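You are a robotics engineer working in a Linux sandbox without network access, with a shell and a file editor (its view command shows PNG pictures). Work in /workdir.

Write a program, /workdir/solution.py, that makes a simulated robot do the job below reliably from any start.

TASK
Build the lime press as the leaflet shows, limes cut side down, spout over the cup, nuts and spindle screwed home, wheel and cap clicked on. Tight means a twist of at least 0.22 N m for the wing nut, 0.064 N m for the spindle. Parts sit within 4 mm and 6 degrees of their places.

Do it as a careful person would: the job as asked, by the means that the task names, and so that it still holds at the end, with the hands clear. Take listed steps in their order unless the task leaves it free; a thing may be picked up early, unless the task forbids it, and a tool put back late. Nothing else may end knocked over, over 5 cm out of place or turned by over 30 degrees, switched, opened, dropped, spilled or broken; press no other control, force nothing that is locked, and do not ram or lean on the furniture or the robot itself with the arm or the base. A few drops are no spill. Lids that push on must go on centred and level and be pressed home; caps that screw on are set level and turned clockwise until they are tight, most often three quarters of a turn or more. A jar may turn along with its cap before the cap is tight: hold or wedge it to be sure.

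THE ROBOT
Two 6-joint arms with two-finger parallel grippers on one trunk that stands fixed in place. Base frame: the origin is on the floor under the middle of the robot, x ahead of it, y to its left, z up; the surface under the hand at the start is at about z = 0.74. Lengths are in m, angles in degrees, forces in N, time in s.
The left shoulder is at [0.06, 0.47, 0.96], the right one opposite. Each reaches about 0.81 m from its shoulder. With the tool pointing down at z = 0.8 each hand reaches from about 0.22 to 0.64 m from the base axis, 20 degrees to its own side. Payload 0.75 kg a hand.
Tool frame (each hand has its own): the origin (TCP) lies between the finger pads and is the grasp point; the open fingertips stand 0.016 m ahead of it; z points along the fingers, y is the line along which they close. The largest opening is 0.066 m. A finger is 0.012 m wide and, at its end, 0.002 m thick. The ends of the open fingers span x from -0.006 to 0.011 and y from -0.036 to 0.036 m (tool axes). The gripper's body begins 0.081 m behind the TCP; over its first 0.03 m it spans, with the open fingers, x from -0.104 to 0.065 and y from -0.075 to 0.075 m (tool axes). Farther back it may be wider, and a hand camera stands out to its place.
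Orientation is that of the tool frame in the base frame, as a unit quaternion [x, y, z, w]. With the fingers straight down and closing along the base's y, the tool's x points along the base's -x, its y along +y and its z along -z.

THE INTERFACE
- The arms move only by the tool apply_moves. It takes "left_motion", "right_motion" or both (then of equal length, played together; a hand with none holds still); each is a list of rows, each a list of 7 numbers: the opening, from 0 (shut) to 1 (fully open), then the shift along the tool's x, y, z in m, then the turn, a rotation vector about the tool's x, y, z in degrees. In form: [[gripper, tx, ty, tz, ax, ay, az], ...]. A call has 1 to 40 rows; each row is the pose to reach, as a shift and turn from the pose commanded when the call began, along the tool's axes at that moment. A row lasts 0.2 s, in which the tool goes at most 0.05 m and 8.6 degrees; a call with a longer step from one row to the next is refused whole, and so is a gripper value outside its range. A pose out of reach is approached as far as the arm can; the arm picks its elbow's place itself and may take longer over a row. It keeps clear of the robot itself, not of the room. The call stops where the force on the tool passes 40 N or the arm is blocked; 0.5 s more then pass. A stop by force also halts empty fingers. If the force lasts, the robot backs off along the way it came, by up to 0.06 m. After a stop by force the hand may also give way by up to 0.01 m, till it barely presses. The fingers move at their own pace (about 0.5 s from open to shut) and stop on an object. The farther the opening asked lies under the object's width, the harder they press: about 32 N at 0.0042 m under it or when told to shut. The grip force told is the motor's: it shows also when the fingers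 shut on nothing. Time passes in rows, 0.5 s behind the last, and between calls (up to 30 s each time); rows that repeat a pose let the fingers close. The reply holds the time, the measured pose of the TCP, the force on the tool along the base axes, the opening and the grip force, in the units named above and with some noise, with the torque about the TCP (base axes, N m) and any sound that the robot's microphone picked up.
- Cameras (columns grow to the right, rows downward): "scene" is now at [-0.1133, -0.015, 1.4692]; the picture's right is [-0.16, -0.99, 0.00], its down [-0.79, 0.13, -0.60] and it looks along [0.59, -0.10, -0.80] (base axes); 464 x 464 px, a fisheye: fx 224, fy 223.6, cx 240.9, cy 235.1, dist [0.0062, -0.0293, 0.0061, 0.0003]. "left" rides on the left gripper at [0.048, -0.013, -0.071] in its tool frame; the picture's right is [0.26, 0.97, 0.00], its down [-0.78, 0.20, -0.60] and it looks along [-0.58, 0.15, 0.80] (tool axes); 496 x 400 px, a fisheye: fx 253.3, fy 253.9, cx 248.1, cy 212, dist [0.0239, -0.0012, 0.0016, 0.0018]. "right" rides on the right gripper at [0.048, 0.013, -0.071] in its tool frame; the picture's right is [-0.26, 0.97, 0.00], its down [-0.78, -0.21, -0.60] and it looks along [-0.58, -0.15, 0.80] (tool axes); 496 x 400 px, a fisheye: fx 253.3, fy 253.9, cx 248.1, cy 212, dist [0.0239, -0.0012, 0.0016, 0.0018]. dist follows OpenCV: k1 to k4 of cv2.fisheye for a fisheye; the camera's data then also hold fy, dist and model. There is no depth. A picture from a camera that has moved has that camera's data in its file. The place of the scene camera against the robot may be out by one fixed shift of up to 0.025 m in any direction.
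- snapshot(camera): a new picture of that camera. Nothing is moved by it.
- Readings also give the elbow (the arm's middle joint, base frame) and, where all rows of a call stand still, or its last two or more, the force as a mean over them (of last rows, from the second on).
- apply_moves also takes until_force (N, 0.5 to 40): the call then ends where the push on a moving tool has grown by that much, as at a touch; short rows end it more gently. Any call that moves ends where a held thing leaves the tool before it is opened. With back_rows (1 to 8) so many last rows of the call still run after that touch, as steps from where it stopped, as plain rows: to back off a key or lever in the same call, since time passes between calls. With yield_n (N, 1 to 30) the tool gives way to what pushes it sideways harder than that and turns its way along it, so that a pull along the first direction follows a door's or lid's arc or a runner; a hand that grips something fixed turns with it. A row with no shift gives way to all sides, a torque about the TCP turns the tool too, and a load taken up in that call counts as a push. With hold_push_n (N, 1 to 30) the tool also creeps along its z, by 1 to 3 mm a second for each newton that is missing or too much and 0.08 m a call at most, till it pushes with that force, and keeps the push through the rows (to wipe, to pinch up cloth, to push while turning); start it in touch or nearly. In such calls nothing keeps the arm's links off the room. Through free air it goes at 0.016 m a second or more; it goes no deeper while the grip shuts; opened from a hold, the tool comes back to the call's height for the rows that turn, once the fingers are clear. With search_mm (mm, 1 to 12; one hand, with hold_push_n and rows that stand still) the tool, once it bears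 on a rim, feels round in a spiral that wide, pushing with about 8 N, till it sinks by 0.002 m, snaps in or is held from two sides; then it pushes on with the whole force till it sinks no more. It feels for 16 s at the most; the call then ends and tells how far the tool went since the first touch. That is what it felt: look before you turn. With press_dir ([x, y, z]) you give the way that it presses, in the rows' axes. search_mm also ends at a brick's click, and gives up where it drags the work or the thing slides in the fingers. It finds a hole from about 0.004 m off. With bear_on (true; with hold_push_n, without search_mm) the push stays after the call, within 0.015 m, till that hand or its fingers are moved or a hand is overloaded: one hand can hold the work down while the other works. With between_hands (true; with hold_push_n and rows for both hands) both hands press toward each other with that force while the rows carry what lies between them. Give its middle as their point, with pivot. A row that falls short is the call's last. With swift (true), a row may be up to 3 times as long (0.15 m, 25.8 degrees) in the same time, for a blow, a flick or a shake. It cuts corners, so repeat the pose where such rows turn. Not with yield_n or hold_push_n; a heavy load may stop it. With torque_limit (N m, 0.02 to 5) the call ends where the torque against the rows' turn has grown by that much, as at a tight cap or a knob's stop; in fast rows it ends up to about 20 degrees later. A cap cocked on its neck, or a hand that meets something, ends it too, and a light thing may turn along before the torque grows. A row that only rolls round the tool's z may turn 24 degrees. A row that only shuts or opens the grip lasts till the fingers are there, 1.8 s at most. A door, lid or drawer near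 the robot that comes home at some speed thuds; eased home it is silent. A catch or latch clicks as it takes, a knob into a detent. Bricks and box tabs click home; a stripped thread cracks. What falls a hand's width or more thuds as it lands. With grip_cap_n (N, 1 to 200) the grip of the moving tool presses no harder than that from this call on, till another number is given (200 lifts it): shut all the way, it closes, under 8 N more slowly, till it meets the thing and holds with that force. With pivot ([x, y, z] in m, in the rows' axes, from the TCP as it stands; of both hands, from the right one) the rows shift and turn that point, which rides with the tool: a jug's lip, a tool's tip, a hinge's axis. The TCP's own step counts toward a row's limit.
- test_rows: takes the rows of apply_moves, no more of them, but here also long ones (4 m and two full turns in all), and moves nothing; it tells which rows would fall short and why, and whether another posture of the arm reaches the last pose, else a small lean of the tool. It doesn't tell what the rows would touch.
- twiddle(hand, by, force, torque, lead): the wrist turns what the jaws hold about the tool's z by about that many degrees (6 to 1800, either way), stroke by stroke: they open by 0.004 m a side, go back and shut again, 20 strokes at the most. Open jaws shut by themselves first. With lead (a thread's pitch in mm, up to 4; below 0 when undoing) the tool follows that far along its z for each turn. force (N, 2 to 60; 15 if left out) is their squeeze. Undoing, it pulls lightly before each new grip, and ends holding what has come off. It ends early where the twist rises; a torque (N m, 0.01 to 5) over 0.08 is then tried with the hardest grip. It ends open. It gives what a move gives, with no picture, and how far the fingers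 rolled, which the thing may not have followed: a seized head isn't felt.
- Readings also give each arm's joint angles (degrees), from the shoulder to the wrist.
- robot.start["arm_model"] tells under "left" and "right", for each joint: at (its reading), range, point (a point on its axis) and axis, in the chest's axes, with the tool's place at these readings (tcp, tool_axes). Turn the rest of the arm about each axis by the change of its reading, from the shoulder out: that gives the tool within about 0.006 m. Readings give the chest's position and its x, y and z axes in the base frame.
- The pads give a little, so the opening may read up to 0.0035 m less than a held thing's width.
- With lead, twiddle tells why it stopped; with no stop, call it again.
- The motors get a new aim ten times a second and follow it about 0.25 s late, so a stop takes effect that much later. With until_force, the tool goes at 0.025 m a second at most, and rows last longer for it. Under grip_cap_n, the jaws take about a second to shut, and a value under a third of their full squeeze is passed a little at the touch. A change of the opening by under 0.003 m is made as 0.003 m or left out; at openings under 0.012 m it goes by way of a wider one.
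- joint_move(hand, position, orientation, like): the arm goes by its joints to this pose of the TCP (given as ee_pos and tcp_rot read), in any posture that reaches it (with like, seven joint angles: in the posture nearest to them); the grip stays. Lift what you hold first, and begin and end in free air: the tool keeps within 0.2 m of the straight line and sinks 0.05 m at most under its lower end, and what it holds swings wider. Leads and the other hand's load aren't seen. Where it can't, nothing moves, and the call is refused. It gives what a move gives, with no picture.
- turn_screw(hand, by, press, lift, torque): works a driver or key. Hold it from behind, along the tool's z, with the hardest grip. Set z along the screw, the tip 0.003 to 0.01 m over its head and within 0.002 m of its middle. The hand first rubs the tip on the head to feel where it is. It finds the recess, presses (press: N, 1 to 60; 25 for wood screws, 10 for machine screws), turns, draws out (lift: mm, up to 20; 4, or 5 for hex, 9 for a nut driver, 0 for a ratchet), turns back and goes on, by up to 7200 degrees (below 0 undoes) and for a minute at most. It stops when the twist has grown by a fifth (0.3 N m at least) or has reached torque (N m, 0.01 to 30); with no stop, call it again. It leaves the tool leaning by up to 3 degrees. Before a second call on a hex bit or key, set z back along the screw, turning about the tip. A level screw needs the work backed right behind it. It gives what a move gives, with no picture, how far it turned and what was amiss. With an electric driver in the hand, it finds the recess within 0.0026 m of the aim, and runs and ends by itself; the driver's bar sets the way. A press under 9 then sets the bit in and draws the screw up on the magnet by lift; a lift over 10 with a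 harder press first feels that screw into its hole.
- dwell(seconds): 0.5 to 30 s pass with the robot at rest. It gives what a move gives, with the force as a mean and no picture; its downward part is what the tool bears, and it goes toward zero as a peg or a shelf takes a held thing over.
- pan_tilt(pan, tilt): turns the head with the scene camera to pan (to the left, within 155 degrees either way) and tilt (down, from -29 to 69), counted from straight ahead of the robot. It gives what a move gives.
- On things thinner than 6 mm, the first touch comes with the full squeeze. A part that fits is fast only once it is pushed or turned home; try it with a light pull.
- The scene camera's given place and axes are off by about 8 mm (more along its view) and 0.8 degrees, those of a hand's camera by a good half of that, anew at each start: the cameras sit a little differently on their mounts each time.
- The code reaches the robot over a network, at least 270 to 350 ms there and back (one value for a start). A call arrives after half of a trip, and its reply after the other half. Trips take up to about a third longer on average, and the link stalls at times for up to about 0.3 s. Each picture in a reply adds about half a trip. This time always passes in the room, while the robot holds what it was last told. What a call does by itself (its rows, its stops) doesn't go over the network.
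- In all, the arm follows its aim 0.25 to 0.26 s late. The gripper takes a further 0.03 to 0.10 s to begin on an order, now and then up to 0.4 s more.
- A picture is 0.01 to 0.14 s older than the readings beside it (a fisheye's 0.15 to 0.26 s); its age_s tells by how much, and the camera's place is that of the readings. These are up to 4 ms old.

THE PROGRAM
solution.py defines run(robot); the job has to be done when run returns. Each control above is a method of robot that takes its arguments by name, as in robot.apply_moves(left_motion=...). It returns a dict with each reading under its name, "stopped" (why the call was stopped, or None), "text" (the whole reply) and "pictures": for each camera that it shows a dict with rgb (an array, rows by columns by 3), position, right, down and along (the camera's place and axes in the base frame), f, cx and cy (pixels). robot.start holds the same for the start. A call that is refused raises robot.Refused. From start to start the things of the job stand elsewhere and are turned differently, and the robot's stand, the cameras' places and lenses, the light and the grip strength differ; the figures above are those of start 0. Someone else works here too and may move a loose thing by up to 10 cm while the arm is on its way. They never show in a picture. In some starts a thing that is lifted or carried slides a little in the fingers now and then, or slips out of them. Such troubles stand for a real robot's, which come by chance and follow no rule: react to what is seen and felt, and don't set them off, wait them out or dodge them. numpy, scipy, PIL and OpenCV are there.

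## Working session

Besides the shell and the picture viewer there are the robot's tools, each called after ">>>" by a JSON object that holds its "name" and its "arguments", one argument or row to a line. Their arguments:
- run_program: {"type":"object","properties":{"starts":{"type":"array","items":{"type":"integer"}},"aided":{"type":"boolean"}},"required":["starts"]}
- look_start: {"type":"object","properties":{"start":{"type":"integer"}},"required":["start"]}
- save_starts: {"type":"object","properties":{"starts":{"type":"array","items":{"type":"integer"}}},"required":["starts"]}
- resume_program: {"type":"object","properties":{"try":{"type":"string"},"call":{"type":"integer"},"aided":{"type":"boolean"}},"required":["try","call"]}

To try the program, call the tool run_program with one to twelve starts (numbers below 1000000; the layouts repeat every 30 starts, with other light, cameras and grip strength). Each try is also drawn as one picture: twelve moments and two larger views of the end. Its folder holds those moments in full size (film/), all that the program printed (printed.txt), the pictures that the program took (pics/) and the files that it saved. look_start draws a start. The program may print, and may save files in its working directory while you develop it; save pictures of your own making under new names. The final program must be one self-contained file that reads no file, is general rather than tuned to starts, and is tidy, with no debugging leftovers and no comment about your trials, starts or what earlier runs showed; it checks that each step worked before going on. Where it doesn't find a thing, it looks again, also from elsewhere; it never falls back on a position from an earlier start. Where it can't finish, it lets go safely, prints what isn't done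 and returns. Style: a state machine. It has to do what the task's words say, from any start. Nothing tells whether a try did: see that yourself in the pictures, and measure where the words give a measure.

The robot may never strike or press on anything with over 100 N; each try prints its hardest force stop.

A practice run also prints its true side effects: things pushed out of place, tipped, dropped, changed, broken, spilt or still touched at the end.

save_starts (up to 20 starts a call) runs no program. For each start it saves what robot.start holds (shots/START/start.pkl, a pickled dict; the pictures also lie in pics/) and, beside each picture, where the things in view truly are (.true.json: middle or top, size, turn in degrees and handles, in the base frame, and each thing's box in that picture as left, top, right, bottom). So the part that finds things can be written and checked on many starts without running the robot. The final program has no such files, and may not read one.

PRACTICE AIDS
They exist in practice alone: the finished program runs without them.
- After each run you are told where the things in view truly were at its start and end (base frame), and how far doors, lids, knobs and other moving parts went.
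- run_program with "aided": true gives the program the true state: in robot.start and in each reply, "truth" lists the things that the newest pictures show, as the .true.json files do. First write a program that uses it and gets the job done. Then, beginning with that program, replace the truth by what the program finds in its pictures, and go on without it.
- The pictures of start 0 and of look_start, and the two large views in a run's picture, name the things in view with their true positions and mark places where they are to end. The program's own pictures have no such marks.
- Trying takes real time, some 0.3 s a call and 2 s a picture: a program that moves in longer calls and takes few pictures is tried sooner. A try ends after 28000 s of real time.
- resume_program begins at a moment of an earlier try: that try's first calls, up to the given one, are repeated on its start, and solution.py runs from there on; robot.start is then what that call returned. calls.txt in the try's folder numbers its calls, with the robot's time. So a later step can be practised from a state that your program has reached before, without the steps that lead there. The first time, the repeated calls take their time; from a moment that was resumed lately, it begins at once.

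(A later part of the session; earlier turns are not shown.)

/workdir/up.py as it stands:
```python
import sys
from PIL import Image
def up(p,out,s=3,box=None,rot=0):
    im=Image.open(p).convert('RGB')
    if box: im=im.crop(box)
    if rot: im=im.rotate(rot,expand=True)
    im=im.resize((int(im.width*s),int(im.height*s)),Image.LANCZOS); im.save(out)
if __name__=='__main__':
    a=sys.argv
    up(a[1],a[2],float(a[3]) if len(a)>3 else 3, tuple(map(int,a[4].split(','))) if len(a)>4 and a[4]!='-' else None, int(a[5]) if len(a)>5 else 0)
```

```bash
cd /workdir
cat > dev.py <<'E'
"""exploration helpers"""
import numpy as np, pickle, time
from scipy.spatial.transform import Rotation as Rot
np.set_printoptions(precision=4,suppress=True,linewidth=170)
SH={'left':np.array([0.06,0.47,0.96]),'right':np.array([0.06,-0.47,0.96])}
LO=np.radians([-175,-104,2,-175,-105,-175]);HI=np.radians([175,70,178,175,126,175])
def rz(a): c,s=np.cos(a),np.sin(a);return np.array([[c,-s,0],[s,c,0],[0,0,1.]])
def ry(a): c,s=np.cos(a),np.sin(a);return np.array([[c,0,s],[0,1.,0],[-s,0,c]])
def rx(a): c,s=np.cos(a),np.sin(a);return np.array([[1.,0,0],[0,c,-s],[0,s,c]])
def sgn(h): return np.array([-1,1,1,-1,1,-1.]) if h=='left' else np.ones(6)
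def chain(h,q):
    R=rz(q[0]);p=SH[h].copy();P=[p];A=[np.array([0,0,1.])]
    P.append(p);A.append(R[:,1]);R=R@ry(q[1])
    p=p+R@[0.05955,0,0.3];P.append(p);A.append(R[:,1]);R=R@ry(q[2])
    p=p+R@[0,0,0.3];P.append(p);A.append(R[:,2]);R=R@rz(q[3])
    P.append(p);A.append(R[:,1]);R=R@ry(q[4])
    P.append(p);A.append(R[:,2]);R=R@rz(q[5])
    return np.array(P),np.array(A),p+R@[0,0,0.1997],R
def fk(h,q): return chain(h,q)[2:]
def ik(h,p,R,near=None):
    w=p-R[:,2]*0.1997-SH[h];q0=np.arctan2(w[1],w[0]);r=np.hypot(w[0],w[1]);L=np.hypot(0.05955,0.3);b=np.arctan2(0.05955,0.3)
    c=(r*r+w[2]**2-L*L-0.09)/(2*L*0.3)
    if abs(c)>1: return None
    e=np.arccos(c);q1=np.arctan2(r,w[2])-np.arctan2(0.3*np.sin(e),L+0.3*np.cos(e))-b;q2=e+b
    M=(rz(q0)@ry(q1+q2)).T@R
    out=[]
    for s in (1,-1):
        q4=s*np.arccos(np.clip(M[2,2],-1,1));q3=np.arctan2(s*M[1,2],s*M[0,2]);q5=np.arctan2(s*M[2,1],-s*M[2,0])
        q=np.array([q0,q1,q2,q3,q4,q5])
        if (q>=LO).all() and (q<=HI).all(): out.append(q)
    if not out: return None
    ref=np.zeros(6) if near is None else near
    return min(out,key=lambda q:np.abs(q-ref)[3:].sum()+(0 if near is not None else 3*abs(q[3])))
def qread(h,r): return np.radians(np.delete(r[h+'_joint angles'],2))*sgn(h)
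def pread(h,r): return np.array(r[h+'_ee_pos']),Rot.from_quat(r[h+'_tcp_rot']).as_matrix()
DOWN=np.diag([-1.,1,-1])
def Rd(yaw=0,pitch=0,roll=0): return rz(np.radians(yaw))@ry(-np.radians(pitch))@rx(np.radians(roll))@DOWN
def rv(R): return Rot.from_matrix(R).as_rotvec(degrees=True)
class Log:
    def __init__(s,robot): s.r=robot;s.start=robot.start;s.Refused=robot.Refused;s.f=open('log.pkl','wb');s.n=0;s.put('start',{},robot.start)
    def put(s,name,kw,r):
        r=dict(r);r['pictures']={c:{k:v for k,v in p.items() if k!='rgb'} for c,p in r.get('pictures',{}).items()}
        pickle.dump((s.n,name,kw,r),s.f);s.f.flush()
    def __getattr__(s,name):
        def f(**kw):
            s.n+=1
            r=getattr(s.r,name)(**kw);s.put(name,kw,r);return r
        return f
def readlog(d):
    out=[];f=open(d+'/log.pkl','rb')
    while True:
        try: out.append(pickle.load(f))
        except EOFError: return out
class Arm:
    def __init__(s,robot,h):
        s.robot=robot;s.h=h;s.r=robot.start;s.p,s.R=pread(h,s.r);s.g=1.0
    def jm(s,p,R,like=None):
        kw={}
        q=ik(s.h,np.array(p),R)
        if q is not None: kw['like']=[float(x) for x in np.insert(np.degrees(q*sgn(s.h)),2,0)]
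        s.r=s.robot.joint_move(hand=s.h,position=[float(x) for x in p],orientation=[float(x) for x in Rot.from_matrix(R).as_quat()],**kw)
        s.p,s.R=np.array(p,float),R;return s.r
    def rows(s,poses,**kw):
        rows=[[float(x) for x in (s.g,*(s.R.T@(p-s.p)),*rv(s.R.T@R))] for p,R in poses]
        s.r=s.robot.apply_moves(**{s.h+'_motion':rows},**kw);s.p,s.R=poses[-1]
        if s.r['stopped']: print('STOP',s.r['stopped'])
        return s.r
    def go(s,p=None,R=None,g=None,step=0.035,hold=1,**kw):
        p=s.p if p is None else np.array(p,float);R=s.R if R is None else R
        if g is not None: s.g=g
        w=Rot.from_matrix(s.R.T@R).as_rotvec();n=int(max(1,np.ceil(np.linalg.norm(p-s.p)/step),np.ceil(np.degrees(np.linalg.norm(w))/8)))
        return s.rows([(s.p+(p-s.p)*t,s.R@Rot.from_rotvec(w*t).as_matrix()) for t in [(i+1)/n for i in range(n)]+[1]*hold],**kw)
    def snap(s): return s.robot.snapshot(camera=s.h)['pictures'][s.h]
    def err(s):
        p,R=pread(s.h,s.r);return (p-s.p)*1000,rv(R@s.R.T)
E
python3 - <<'E'
from dev import *
d=pickle.load(open('shots/14/start.pkl','rb'))
for h in SH:
    q=qread(h,d);p,R=pread(h,d);print(np.degrees(q),np.degrees(ik(h,p,R)),fk(h,q)[0]-p,p)
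import json
for t in json.load(open('shots/14/pics/000_scene.true.json'))['things']: print(t['name'],t['centre'],t['yaw'])
E
python3 up.py shots/14/pics/000_right.png tmp/a.png 2 - 180
```

```text
[-52.   16.8  70.2  -0.1  94.  -51.8] [-52.0105  16.915   70.0525  -0.0461  94.088  -51.7842] [-0.0003  0.0002  0.0001] [0.3308 0.123  1.0459]
[41.6 11.  79.7  0.  90.2 41.2] [41.6152 10.9518 79.7439 -0.0503 90.113  41.2717] [-0.0001 -0.     -0.0001] [ 0.3686 -0.1961  1.0399]
screw press base [0.511, 0.058, 0.837] -88.0
juice cup [0.332, 0.024, 0.76] 89.0
pip strainer [0.325, 0.187, 0.751] 67.0
juice pan [0.521, 0.268, 0.754] -89.0
slotted press ring [0.564, 0.464, 0.765] -118.0
brass sieve [0.371, 0.488, 0.752] 157.0
lime half [0.368, -0.138, 0.753] 69.0
lime half [0.295, -0.054, 0.753] -71.0
lime half [0.285, -0.308, 0.753] -12.0
press plate [0.34, 0.31, 0.759] -92.0
crossbar [0.46, -0.225, 0.75] -90.0
brass sleeve [0.403, -0.493, 0.765] -115.0
washer [0.557, -0.276, 0.757] -92.0
brass sleeve [0.732, -0.267, 0.765] 156.0
washer [0.556, -0.316, 0.757] -92.0
wing nut [0.3, -0.21, 0.747] -59.0
```

View /workdir/tmp/a.png

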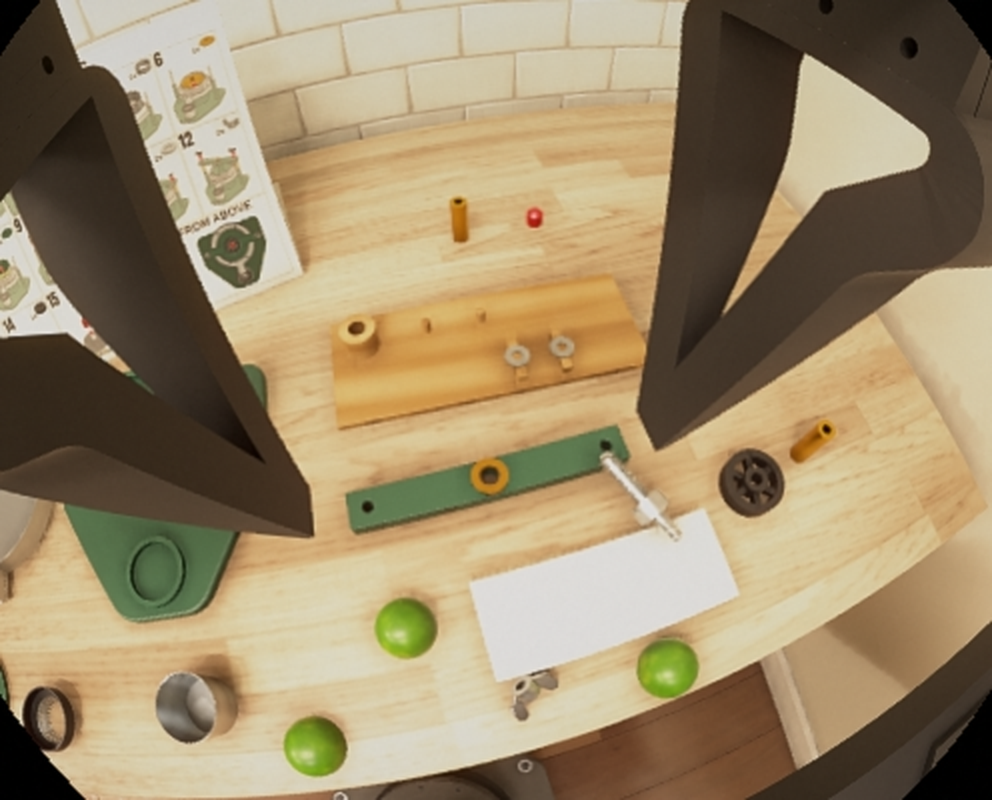

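```bash
cd /workdir; cat >> dev.py <<'E'
CAMP={'left':np.array([0.048,-0.013,-0.071]),'right':np.array([0.048,0.013,-0.071])}
def look(h,tgt,dist,R,ray=None):
    ray=np.array([-0.35,0.1*(1 if h=='left' else -1),0.93]) if ray is None else np.array(ray);ray=ray/np.linalg.norm(ray)
    return np.array(tgt)-R@(ray*dist+CAMP[h])
def hit(c,uv,z):
    uv=np.atleast_2d(uv).astype(float);x=(uv[:,0]-c['cx'])/c['f'];y=(uv[:,1]-c['cy'])/c['fy'];d=np.hypot(x,y)+1e-12;th=d.copy();k=c['dist']
    for _ in range(6): t2=th*th;th=d/(1+t2*(k[0]+t2*(k[1]+t2*(k[2]+t2*k[3]))))
    v=np.stack([np.sin(th)*x/d,np.sin(th)*y/d,np.cos(th)],-1)@np.array([c['right'],c['down'],c['along']])
    if z is None: return v
    return np.array(c['position'])+v*((z-c['position'][2])/v[:,2:3])
E
python3 - <<'E'
from dev import *
d=pickle.load(open('shots/14/start.pkl','rb'));c=d['pictures']['right']
for n,(u,v) in dict(cap=(535,217),wheel=(752,483),spindle=(645,500),socket=(357,335),peg=(427,325),peg2=(482,316),washer=(517,355),sleeve=(459,220),nut=(533,690)).items():
    print(n,hit(c,[495.5-u/2,399.5-v/2],0.76))
E
```

```text
cap [[ 0.7794 -0.3535  0.76  ]]
wheel [[ 0.4146 -0.4277  0.76  ]]
spindle [[ 0.4294 -0.3328  0.76  ]]
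socket [[ 0.6465 -0.1383  0.76  ]]
peg [[ 0.6419 -0.2045  0.76  ]]
peg2 [[ 0.6403 -0.2569  0.76  ]]
washer [[ 0.5872 -0.276   0.76  ]]
sleeve [[ 0.7942 -0.2666  0.76  ]]
nut [[ 0.3213 -0.2125  0.76  ]]
```

```bash
cd /workdir; cat > solution.py <<'E'
import sys; sys.path.insert(0,'/workdir')
from dev import *
def run(robot):
    robot=Log(robot)
    L=Arm(robot,'left');Rr=Arm(robot,'right')
    def visit(A,name,p,R,safe=1.0):
        if ik(A.h,p,R) is None: print('noik',name);return
        if np.linalg.norm(p[:2]-A.p[:2])>0.02 or np.linalg.norm(rv(R.T@A.R))>5:
            if A.p[2]<safe: A.go([A.p[0],A.p[1],safe],hold=0)
            A.go([p[0],p[1],max(safe,p[2])],R,hold=0)
        A.go(p,R);A.snap();print(robot.n,name,p,*A.err(),A.r[A.h+'_contact_force'])
    L.jm([0.35,0.35,1.05],Rd(0)); print(L.r['text'])
    Rr.jm([0.37,-0.2,1.04],Rd(0))
    for p,R in [([0.35,-0.3,0.95],Rd(0)),([0.55,-0.3,0.95],Rd(0)),([0.5,-0.45,0.95],Rd(40)),([0.4,-0.15,0.95],Rd(60)),([0.6,-0.3,0.92],Rd(-40)),([0.45,-0.3,1.0],Rd(0,-25)),([0.55,-0.3,0.95],Rd(100))]:
        visit(Rr,'survey',np.array(p),R,0.95)
    T=dict(cup=(0.332,0.024,0.76),lime=(0.368,-0.138,0.75),nut=(0.3,-0.21,0.747),spindle=(0.405,-0.333,0.76),wheel=(0.39,-0.428,0.75),sleeve=(0.403,-0.493,0.765),nut2=(0.49,-0.42,0.75),
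      bush=(0.46,-0.225,0.76),washer=(0.557,-0.295,0.757),peg=(0.61,-0.23,0.76),socket=(0.612,-0.138,0.765))
    for n,t in T.items():
        for yaw,pitch in [(0,-20),(30,25)]:
            R=Rd(yaw,pitch);d=0.135
            p=look('right',t,d,R)
            while p[2]<0.81: d+=0.005;p=look('right',t,d,R)
            visit(Rr,n,p,R,0.9)
    visit(Rr,'cap',look('right',(0.725,-0.353,0.75),0.16,Rd(0,25)),Rd(0,25),0.9)
    visit(Rr,'home',np.array([0.35,-0.35,1.05]),Rd(0))
    for p,R in [([0.35,0.35,1.0],Rd(0)),([0.5,0.4,0.95],Rd(0)),([0.45,0.2,1.02],Rd(-40)),([0.5,0.06,1.02],Rd(0)),([0.5,0.06,1.02],Rd(-70)),([0.42,0.06,1.0],Rd(-20,-15)),([0.55,0.06,0.99],Rd(-30,-20)),([0.36,0.1,0.9],Rd(-15,25)),([0.45,0.25,0.9],Rd(-70,25))]:
        visit(L,'survey',np.array(p),R,1.02)
    T=dict(strainer=(0.325,0.187,0.751),plate=(0.34,0.31,0.759),sieve=(0.371,0.488,0.752),ring=(0.564,0.464,0.765),pan=(0.535,0.268,0.754))
    for n,t in T.items():
        for yaw,pitch in [(0,-20),(-20,25)]:
            R=Rd(yaw,pitch);d=0.15 if n=='strainer' else 0.18
            p=look('left',t,d,R)
            while p[2]<0.81: d+=0.005;p=look('left',t,d,R)
            visit(L,n,p,R,0.9)
    for y in (0.2,0.1,0.0):
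        visit(L,'leaflet',np.array([0.66,y,0.97]),Rd(-20,10),1.0)
E
```

```text
(no output)
```

>>> {"name": "run_program", "arguments": {
  "starts": [14]
}}

```text
start 14: the program ran to its end; ended at 234 s after 159 calls; force stops 0; side effects: none; picture: runs/005_start14/film.png
truly, at the start (base frame, m): screw press base middle [0.511, 0.058, 0.837], turned -88.0 degrees; juice cup middle [0.332, 0.024, 0.76], turned 89.0 degrees; pip strainer middle [0.325, 0.187, 0.751], turned 67.0 degrees; juice pan middle [0.521, 0.268, 0.754], turned -89.0 degrees; slotted press ring middle [0.564, 0.464, 0.765], turned -118.0 degrees; brass sieve middle [0.371, 0.488, 0.752], turned 157.0 degrees; lime half middle [0.368, -0.138, 0.753], turned 69.0 degrees; lime half middle [0.295, -0.054, 0.753], turned -71.0 degrees; lime half middle [0.285, -0.308, 0.753], turned -12.0 degrees; press plate middle [0.34, 0.31, 0.759], turned -92.0 degrees; crossbar middle [0.46, -0.225, 0.75], turned -90.0 degrees; brass sleeve middle [0.403, -0.493, 0.765], turned -115.0 degrees; washer middle [0.557, -0.276, 0.757], turned -92.0 degrees; brass sleeve middle [0.732, -0.267, 0.765], turned 156.0 degrees; washer middle [0.556, -0.316, 0.757], turned -92.0 degrees; wing nut middle [0.3, -0.21, 0.747], turned -59.0 degrees
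truly, at the end (base frame, m): screw press base middle [0.511, 0.058, 0.837], turned -88.0 degrees; juice cup middle [0.332, 0.024, 0.76], turned 89.0 degrees; pip strainer middle [0.325, 0.187, 0.751], turned 67.0 degrees; juice pan middle [0.521, 0.268, 0.754], turned -89.0 degrees; slotted press ring middle [0.564, 0.464, 0.765], turned -118.0 degrees; brass sieve middle [0.371, 0.488, 0.752], turned 157.0 degrees; lime half middle [0.368, -0.138, 0.753], turned 69.0 degrees; lime half middle [0.295, -0.054, 0.753], turned -71.0 degrees; lime half middle [0.285, -0.308, 0.753], turned -12.0 degrees; press plate middle [0.34, 0.31, 0.759], turned -92.0 degrees; crossbar middle [0.46, -0.225, 0.75], turned -90.0 degrees; brass sleeve middle [0.403, -0.493, 0.765], turned -115.0 degrees; washer middle [0.557, -0.276, 0.757], turned -92.0 degrees; brass sleeve middle [0.732, -0.267, 0.765], turned 156.0 degrees; washer middle [0.556, -0.316, 0.757], turned -92.0 degrees; wing nut middle [0.3, -0.21, 0.747], turned -59.0 degrees
82 -0.0828] [0.6, -1.0, 4.0]
71 nut2 [ 0.5093 -0.4185  0.8111] [-1.2518 -0.8189 -2.1276] [-0.1527  0.3944 -0.2058] [3.1, -0.1, 3.0]
75 nut2 [ 0.4603 -0.4348  0.8103] [-1.8672  0.6343 -1.2161] [0.1492 0.51   0.3487] [1.1, 0.3, 4.3]
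79 bush [ 0.4794 -0.2245  0.8112] [-2.2601 -0.9176 -5.6784] [-0.3386  0.5072  0.0597] [-1.2, -0.1, 2.6]
83 bush [ 0.4369 -0.2371  0.8134] [-1.5267 -2.4544 -1.9575] [-0.2177  0.4374 -0.1003] [0.0, 0.0, 2.5]
noik washer
87 washer [ 0.5339 -0.3071  0.8104] [-1.9267 -1.3544 -3.6575] [-0.2177  0.4374 -0.1003] [1.5, 0.2, 3.3]
noik peg
91 peg [ 0.5869 -0.2421  0.8134] [-2.8267  0.2456 -2.5575] [-0.2706  0.5391  0.0142] [1.5, 0.3, 3.5]
noik socket
95 socket [ 0.5923 -0.1488  0.8149] [-2.7565 -0.1987 -5.6783] [-0.4316  0.6118  0.1047] [-0.1, 1.1, 3.3]
99 cap [ 0.6847 -0.35    0.8173] [-0.9218 -1.9208 -8.2746] [-0.0496  0.9866  0.2238] [-2.4, -0.6, 2.4]
103 home [ 0.35 -0.35  1.05] [ 3.  -1.7 -5.3] [-0.5729  0.8021  0.    ] [6.7, 2.1, 1.3]
105 survey [0.35 0.35 1.  ] [-0.2 -0.5 -0.5] [ 0.      0.2292 -0.1146] [0.4, -0.5, 4.6]
109 survey [0.5  0.4  0.95] [-0.3  0.1 -2.6] [ 0.1146  0.3438 -0.2292] [1.8, -0.5, 3.2]
113 survey [0.45 0.2  1.02] [-2.9  1.  -6.5] [0.4211 0.822  0.0142] [-9.6, 6.2, -4.0]
noik survey
noik survey
noik survey
noik survey
116 survey [0.36 0.1  0.9 ] [-1.4  1.1 -2.3] [0.5019 0.2523 0.1595] [1.3, -0.9, 3.5]
120 survey [0.45 0.25 0.9 ] [-2.3  1.9 -4.6] [0.3452 0.5505 0.2545] [-1.2, 0.4, 2.1]
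123 strainer [0.3442 0.185  0.8171] [-1.4977  0.9195 -2.0022] [0.5114 0.1687 0.2591] [1.7, -0.4, 3.4]
127 strainer [0.2931 0.1964 0.8113] [ 0.557  -0.9459 -1.6161] [0.1862 0.1115 0.1028] [0.3, -1.3, 2.1]
131 plate [0.3589 0.305  0.8549] [-1.0728  1.0234 -1.0496] [0.2457 0.1687 0.0731] [2.2, -0.3, 2.9]
135 plate [0.2871 0.3239 0.8402] [0.6328 0.6799 0.0083] [0.2476 0.1007 0.3476] [0.6, -1.2, 3.5]
139 sieve [0.3899 0.483  0.8479] [-0.3728  0.0234 -0.5496] [-0.2257  0.3944  0.0398] [0.7, -0.4, 3.2]
143 sieve [0.3181 0.5019 0.8332] [ 0.0328 -0.4201 -1.1917] [-0.1004  0.2756 -0.085 ] [0.8, 1.2, 3.1]
147 ring [0.5829 0.459  0.8609] [ -5.5728   1.0234 -21.0496] [0.0398 2.3727 0.2257] [22.9, -0.5, -3.2]
151 ring [0.5111 0.4779 0.8462] [-1.6672 -1.6201 -1.7917] [-0.0127  0.4873 -0.3139] [2.0, 0.0, 3.3]
155 pan [0.5539 0.263  0.8499] [ -4.5728   7.2234 -19.3496] [ 0.3319  0.7326 -0.7564] [18.8, -6.4, -1.3]
159 pan [0.4821 0.2819 0.8352] [-2.0672  9.0799 -4.7917] [-0.1242 -0.9318 -0.4063] [1.1, -0.5, 4.9]
noik leaflet
noik leaflet
noik leaflet
```

```bash
cd /workdir; cat > mont.py <<'E'
import sys,glob,cv2,numpy as np
def mont(files,out,cols=3,s=1.25,rot=True,box=None):
    ims=[]
    for f in files:
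        im=cv2.imread(f)
        if rot and 'scene' not in f and '/pics/' in f: im=im[::-1,::-1]
        if box: im=im[box[1]:box[3],box[0]:box[2]]
        im=cv2.resize(im,None,fx=s,fy=s,interpolation=cv2.INTER_CUBIC)
        cv2.putText(im,f.split('/')[-1][:-4],(5,20),0,0.6,(0,0,255),2);ims.append(im)
    H=max(i.shape[0] for i in ims);W=max(i.shape[1] for i in ims)
    ims=[np.pad(i,((0,H-i.shape[0]),(0,W-i.shape[1]),(0,0))) for i in ims]
    while len(ims)%cols: ims.append(ims[0]*0)
    cv2.imwrite(out,np.vstack([np.hstack(ims[i:i+cols]) for i in range(0,len(ims),cols)]))
if __name__=='__main__':
    # run ids cols scale [box]
    a=sys.argv;d=glob.glob(f'runs/{a[1]}*')[0]
    fs=[]
    for n in a[2].split(','): fs+=sorted(glob.glob(f'{d}/pics/{int(n):03d}_*.png'))
    mont(fs,'tmp/a.png',int(a[3]),float(a[4]),box=tuple(map(int,a[5].split(','))) if len(a)>5 else None)
E
head -c 3800 runs/005_start14/printed.txt | tail -n +20 | cut -c1-150; python3 mont.py 005 31,35,47,51,55,59,63,67,71,75,79,83,87,91,95,99 4 1.9 130,150,370,390
```

```text
head pan, tilt: [-10.5, 55.0]
5 survey [ 0.35 -0.3   0.95] [-0.3 -0.7 -8. ] [-0.9167  1.375  -0.2292] [6.5, 4.1, -0.5]
8 survey [ 0.55 -0.3   0.95] [-3.5  1.1 -7.5] [-0.3438  1.0313 -0.3438] [-7.0, -2.6, -0.6]
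11 survey [ 0.5  -0.45  0.95] [ -2.5   0.6 -12.7] [-0.1964  1.8802 -0.2296] [5.0, 0.5, -2.2]
14 survey [ 0.4  -0.15  0.95] [-4.1 -2.5 -8.4] [-0.5578  0.7369  0.158 ] [-6.4, -6.3, -1.5]
17 survey [ 0.6  -0.3   0.92] [ -2.4  -2.5 -23.2] [-0.8017  2.4858  0.0142] [18.4, 6.5, -0.3]
21 survey [ 0.45 -0.3   1.  ] [  2.8  -1.3 -14.9] [-0.9321  1.5991 -0.4977] [11.8, 4.5, 1.3]
24 survey [ 0.55 -0.3   0.95] [-1.2 -0.7 -5.5] [-0.3796  0.6179 -0.0956] [-4.5, -0.8, 0.9]
noik cup
27 cup [0.3089 0.0119 0.8134] [-1.3267 -1.6544 -4.5575] [-0.6866  0.1703  0.1506] [0.2, 1.7, 3.4]
31 lime [ 0.3873 -0.1365  0.8111] [-1.3518 -2.6189 -3.3276] [-0.4317  0.2816  0.1925] [2.1, 1.5, 2.7]
35 lime [ 0.3383 -0.1528  0.8103] [-0.1672 -0.9657 -0.8161] [-0.3258  0.4085 -0.1243] [1.0, 1.3, 3.6]
39 nut [ 0.3192 -0.208   0.8131] [ 0.5023  0.1805 -1.3022] [-0.4114  0.1487  0.3052] [0.8, 0.2, 3.8]
43 nut [ 0.2669 -0.2262  0.8108] [ 0.6626 -0.8214 -0.0954] [-0.0539  0.018  -0.3421] [-0.7, 1.1, 2.8]
47 spindle [ 0.4244 -0.3325  0.8112] [ 0.0399 -1.2176 -2.4784] [-0.3386  0.3944  0.0597] [1.3, 0.1, 2.4]
51 spindle [ 0.3819 -0.3451  0.8134] [-1.4267 -0.8544 -0.6575] [-0.1836  0.2147 -0.0051] [1.1, -0.6, 3.2]
55 wheel [ 0.4093 -0.4265  0.8111] [ 0.2482 -1.6189 -1.5276] [-0.1328  0.1687 -0.093 ] [1.4, 1.2, 3.2]
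59 wheel [ 0.3603 -0.4428  0.8103] [ 0.9328 -0.7657 -0.9161] [0.2426 0.1619 0.3585] [0.2, -1.1, 1.9]
63 sleeve [ 0.4224 -0.4925  0.8162] [-1.1601 -0.3176 -0.3784] [-0.1129  0.3944  0.0199] [1.1, 0.1, 3.5]
67 sleeve [ 0.3833 -0.5038  0.8149] [-1.4565  1.1013 -0.3783] [-0.0806  0.3582 -0.0828] [0.6, -1.0, 4.0]
71 nut2 [ 0.5093 -0.4185  0.8111] [-1.2518 -0.8189 -2.1276] [-0.1527  0.3944 -0.2058] [3.1, -0.1, 3.0]
75 nut2 [ 0.4603 -0.4348  0.8103] [-1.8672  0.6343 -1.2161] [0.1492 0.51   0.3487] [1.1, 0.3, 4.3]
79 bush [ 0.4794 -0.2245  0.8112] [-2.2601 -0.9176 -5.6784] [-0.3386  0.5072  0.0597] [-1.2, -0.1, 2.6]
83 bush [ 0.4369 -0.2371  0.8134] [-1.5267 -2.4544 -1.9575] [-0.2177  0.4374 -0.1003] [0.0, 0.0, 2.5]
noik washer
87 washer [ 0.5339 -0.3071  0.8104] [-1.9267 -1.3544 -3.6575] [-0.2177  0.4374 -0.1003] [1.5, 0.2, 3.3]
noik peg
91 peg [ 0.5869 -0.2421  0.8134] [-2.8267  0.2456 -2.5575] [-0.2706  0.5391  0.0142] [1.5, 0.3, 3.5]
noik socket
95 socket [ 0.5923 -0.1488  0.8149] [-2.7565 -0.1987 -5.6783] [-0.4316  0.6118  0.1047] [-0.1, 1.1, 3.3]
99 cap [ 0.6847 -0.35    0.8173] [-0.9218 -1.9208 -8.2746] [-0.0496  0.9866  0.2238] [-2.4, -0.6, 2.4]
103 home [ 0.35 -0.35  1.05] [ 3.  -1.7 -5.3] [-0.5729  0.8021  0.    ] [6.7, 2.1, 1.3]
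105 survey [0.35 0.35 1.  ] [-0.2 -0.5 -0.5] [ 0.      0.2292 -0.1146] [0.4, -0.5, 4.6]
109 survey [0.5  0.4  0.95] [-0.3  0.1 -2.6] [ 0.1146  0.3438 -0.2292] [1.8, -0.5, 3.2]
113 survey [0.45 0.2  1.02] [-2.9  1.  -6.5] [0.4211 0.822  0.0142] [-9.6, 6.2, -4.0]
noik survey
noik survey
noik survey
noik survey
116 survey [0.36 0.1  0.9 ] 
```

View /workdir/tmp/a.png

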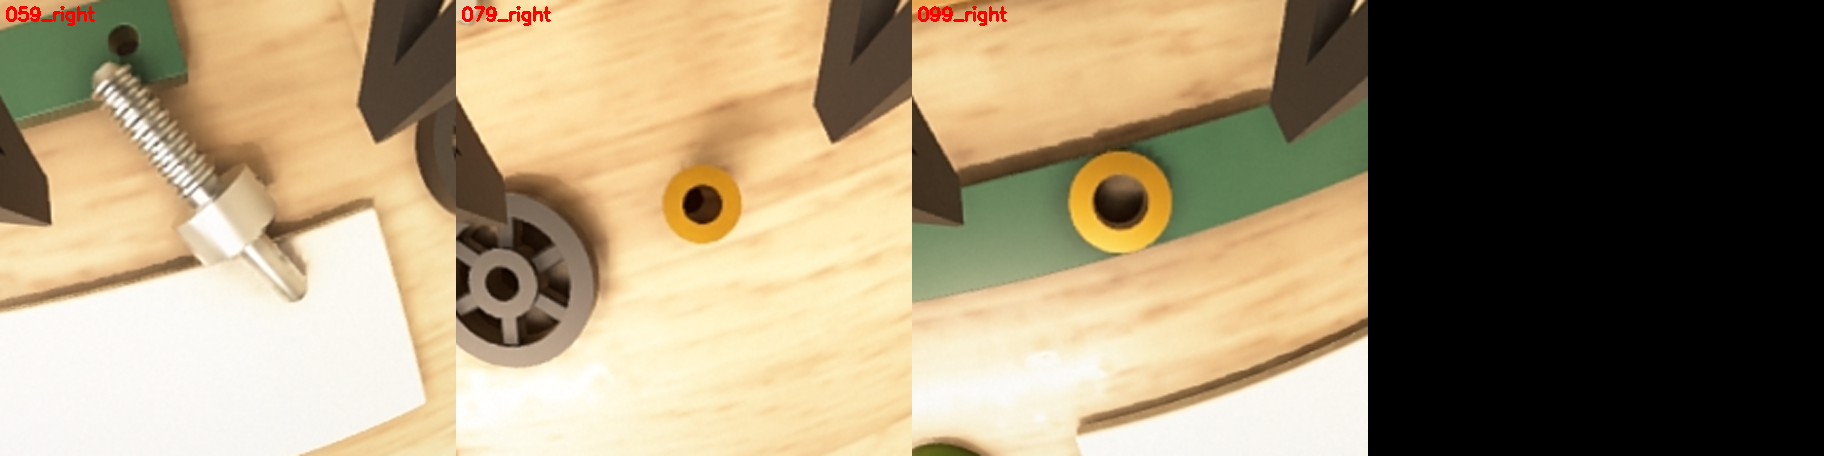

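```bash
cd /workdir; head -12 runs/005_start14/calls.txt; tail -3 runs/005_start14/calls.txt; ls runs/005_start14/pics | grep png | tr '\n' ' '; cat >> dev.py <<'E'
def rundir(k):
    import glob
    return sorted(glob.glob(f'/workdir/runs/{k}*'))[0]
def snaps(k):
    """list of dict(n, cam, file, c, r=last readings)"""
    import glob
    d=rundir(k);fs=sorted([f for f in glob.glob(d+'/pics/*.png') if not f.split('/')[-1].startswith('000_')],key=lambda f:int(f.split('/')[-1].split('_')[0]))
    out=[];last=None;i=0
    for n,name,kw,r in readlog(d):
        if 'clock' in r: last=r
        if name=='snapshot':
            cam=kw['camera'];assert cam in fs[i]
            out.append(dict(n=n,cam=cam,file=fs[i],c=r['pictures'][cam],r=last));i+=1
    return out
E
cat > mont.py <<'E'
import sys,glob,cv2,numpy as np
from dev import snaps
def mont(items,out,cols=3,s=1.25,box=None):
    ims=[]
    for lab,f in items:
        im=cv2.imread(f) if isinstance(f,str) else f
        if isinstance(f,str) and 'scene' not in f and '/pics/' in f: im=im[::-1,::-1]
        if box: im=im[box[1]:box[3],box[0]:box[2]]
        im=cv2.resize(im,None,fx=s,fy=s,interpolation=cv2.INTER_CUBIC)
        cv2.putText(im,str(lab),(5,20),0,0.6,(0,0,255),2);ims.append(im)
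    H=max(i.shape[0] for i in ims);W=max(i.shape[1] for i in ims)
    ims=[np.pad(i,((0,H-i.shape[0]),(0,W-i.shape[1]),(0,0))) for i in ims]
    cols=min(cols,len(ims))
    while len(ims)%cols: ims.append(ims[0]*0)
    cv2.imwrite(out,np.vstack([np.hstack(ims[i:i+cols]) for i in range(0,len(ims),cols)]))
if __name__=='__main__':
    # run ids cols scale [box]
    a=sys.argv;S=snaps(a[1]);it=[]
    for n in a[2].split(','):
        lo,hi=(int(n.split('-')[0]),int(n.split('-')[-1]))
        it+=[(s['n'],s['file']) for s in S if lo<=s['n']<=hi]
    mont(it,'tmp/a.png',int(a[3]),float(a[4]),box=tuple(map(int,a[5].split(','))) if len(a)>5 else None)
E
python3 mont.py 005 27-43,51-59,67-75,83-99 4 1.9 130,150,370,390
```

```text
1 1.6 s joint_move
2 2.7 s joint_move
3 4.3 s apply_moves
4 5.7 s apply_moves
5 6.0 s snapshot
6 8.3 s apply_moves
7 9.6 s apply_moves
8 10.0 s snapshot
9 12.1 s apply_moves
10 13.4 s apply_moves
11 13.8 s snapshot
12 16.9 s apply_moves
157 232.1 s apply_moves
158 233.6 s apply_moves
159 233.9 s snapshot
000_left.png 000_right.png 000_scene.png 006_right.png 009_right.png 013_right.png 017_right.png 021_right.png 025_right.png 029_right.png 034_right.png 039_right.png 044_right.png 049_right.png 054_right.png 059_right.png 064_right.png 069_right.png 074_right.png 079_right.png 084_right.png 089_right.png 094_right.png 099_right.png 103_right.png 108_right.png 113_right.png 118_right.png 122_right.png 127_right.png 129_left.png 134_left.png 139_left.png 142_left.png 147_left.png 150_left.png 155_left.png 160_left.png 164_left.png 169_left.png 173_left.png 178_left.png 182_left.png 187_left.png 191_left.png 
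```

View /workdir/tmp/a.png

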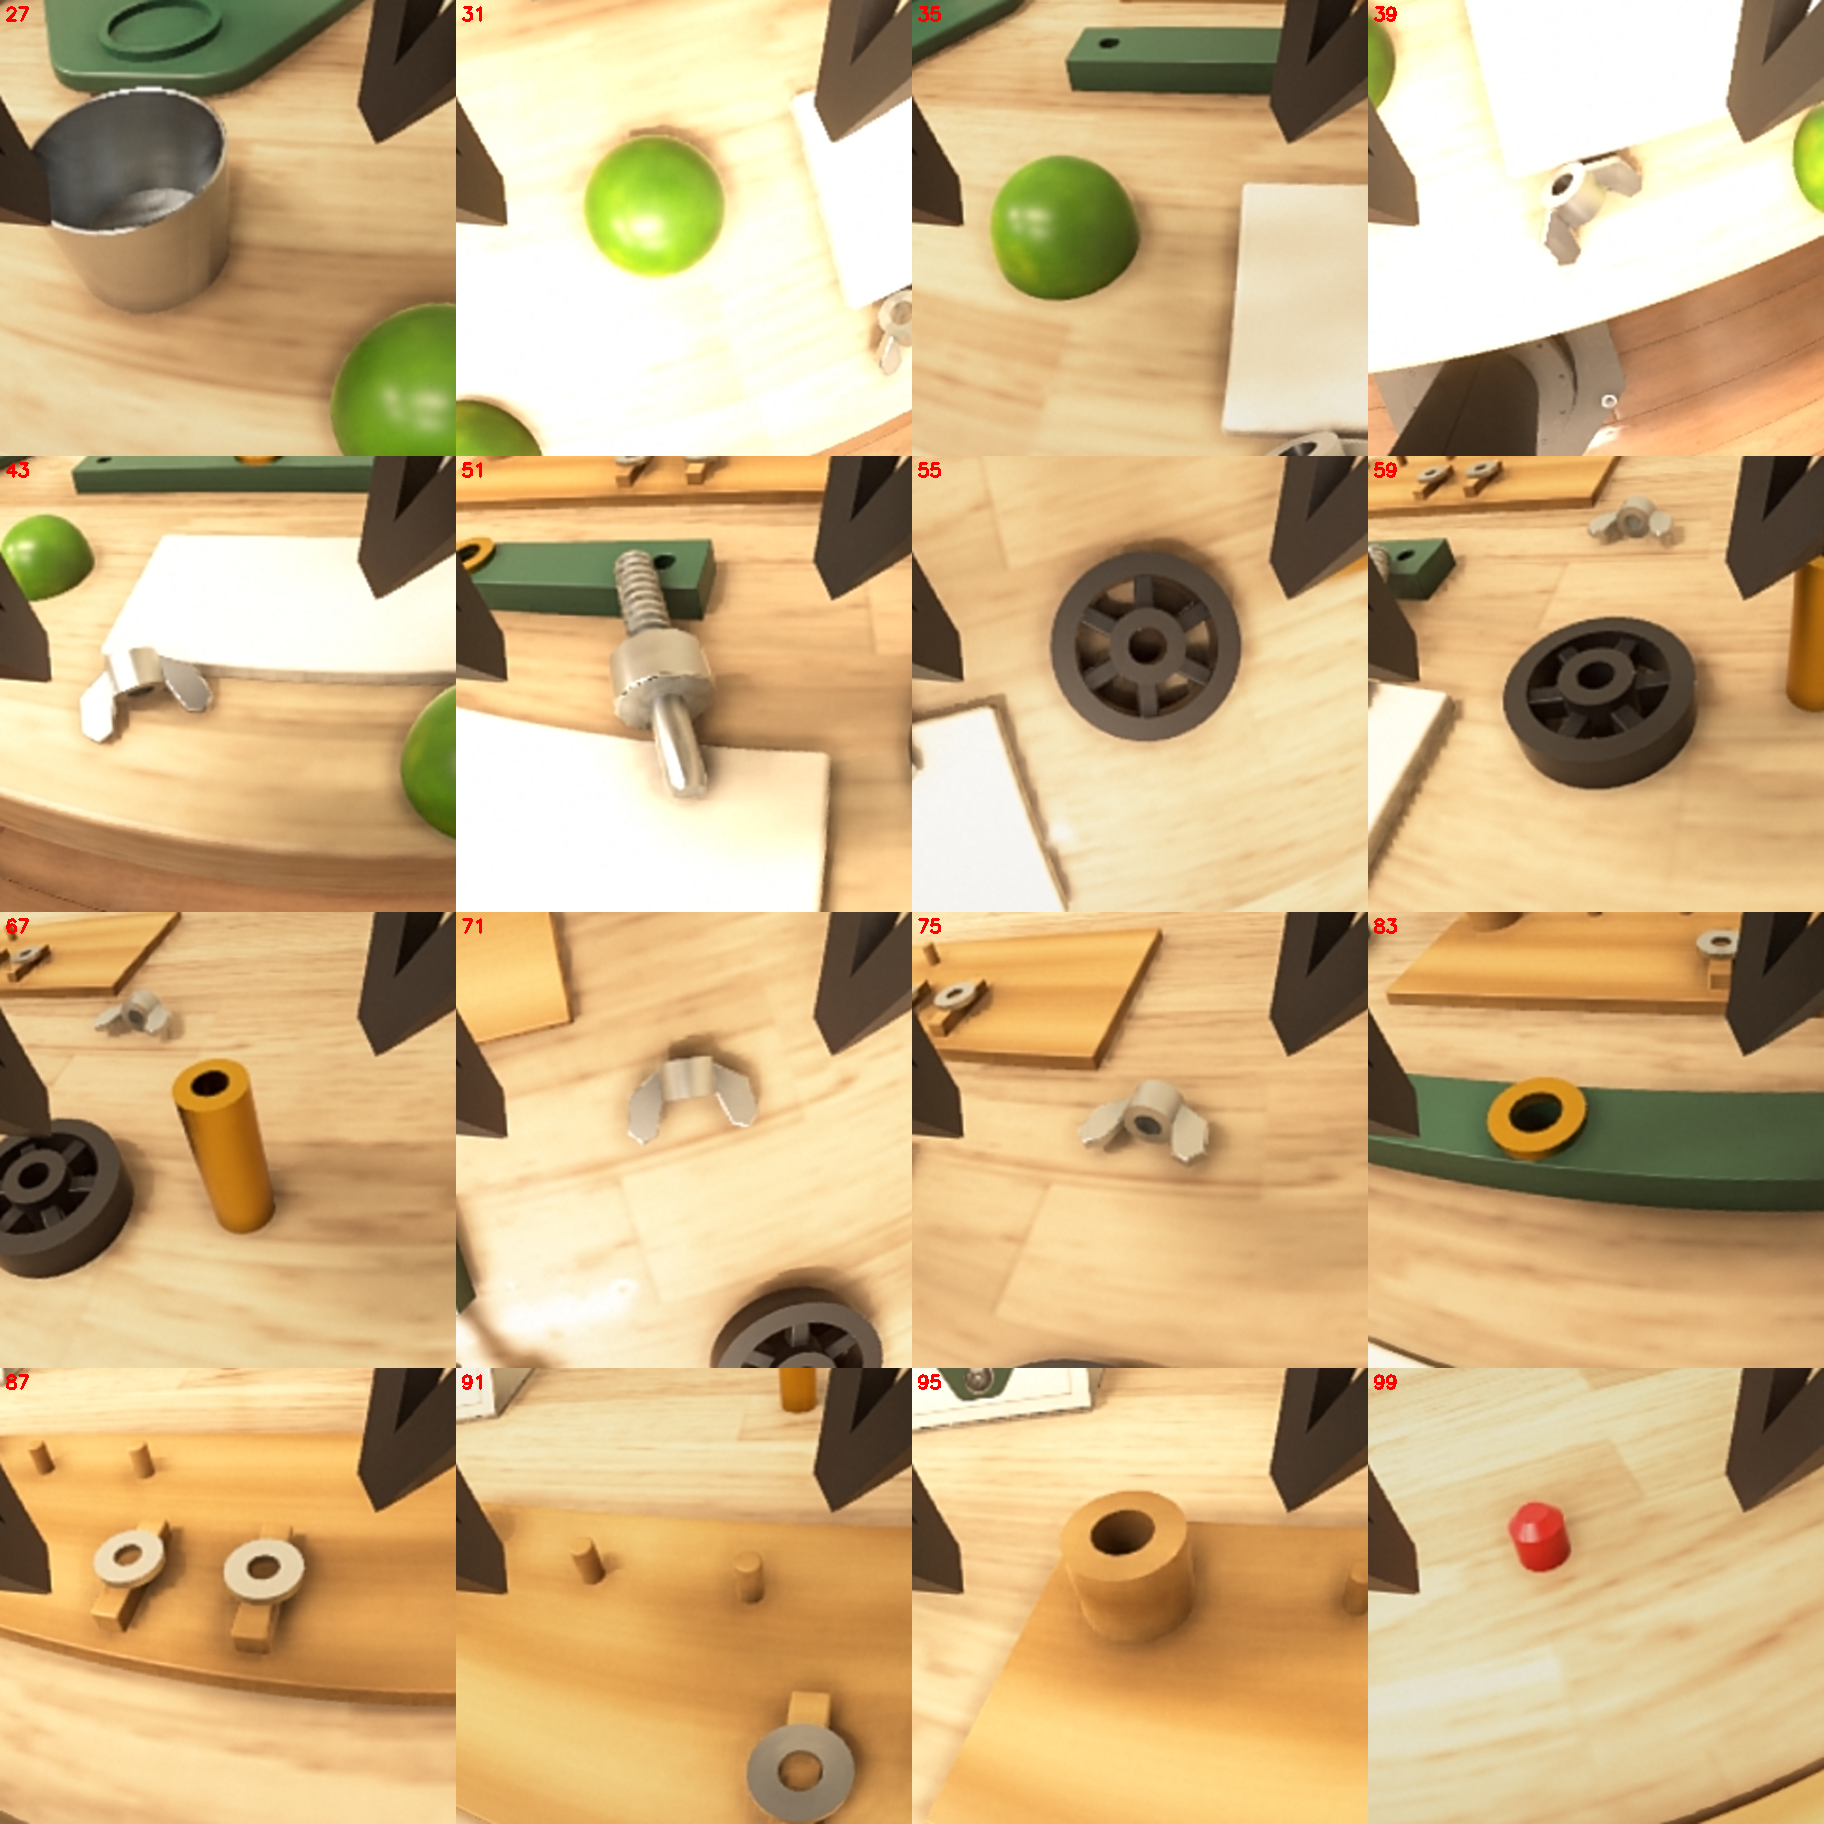

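```bash
cd /workdir; python3 mont.py 005 116-159 4 1.45 100,110,400,400
```

```text
(no output)
```

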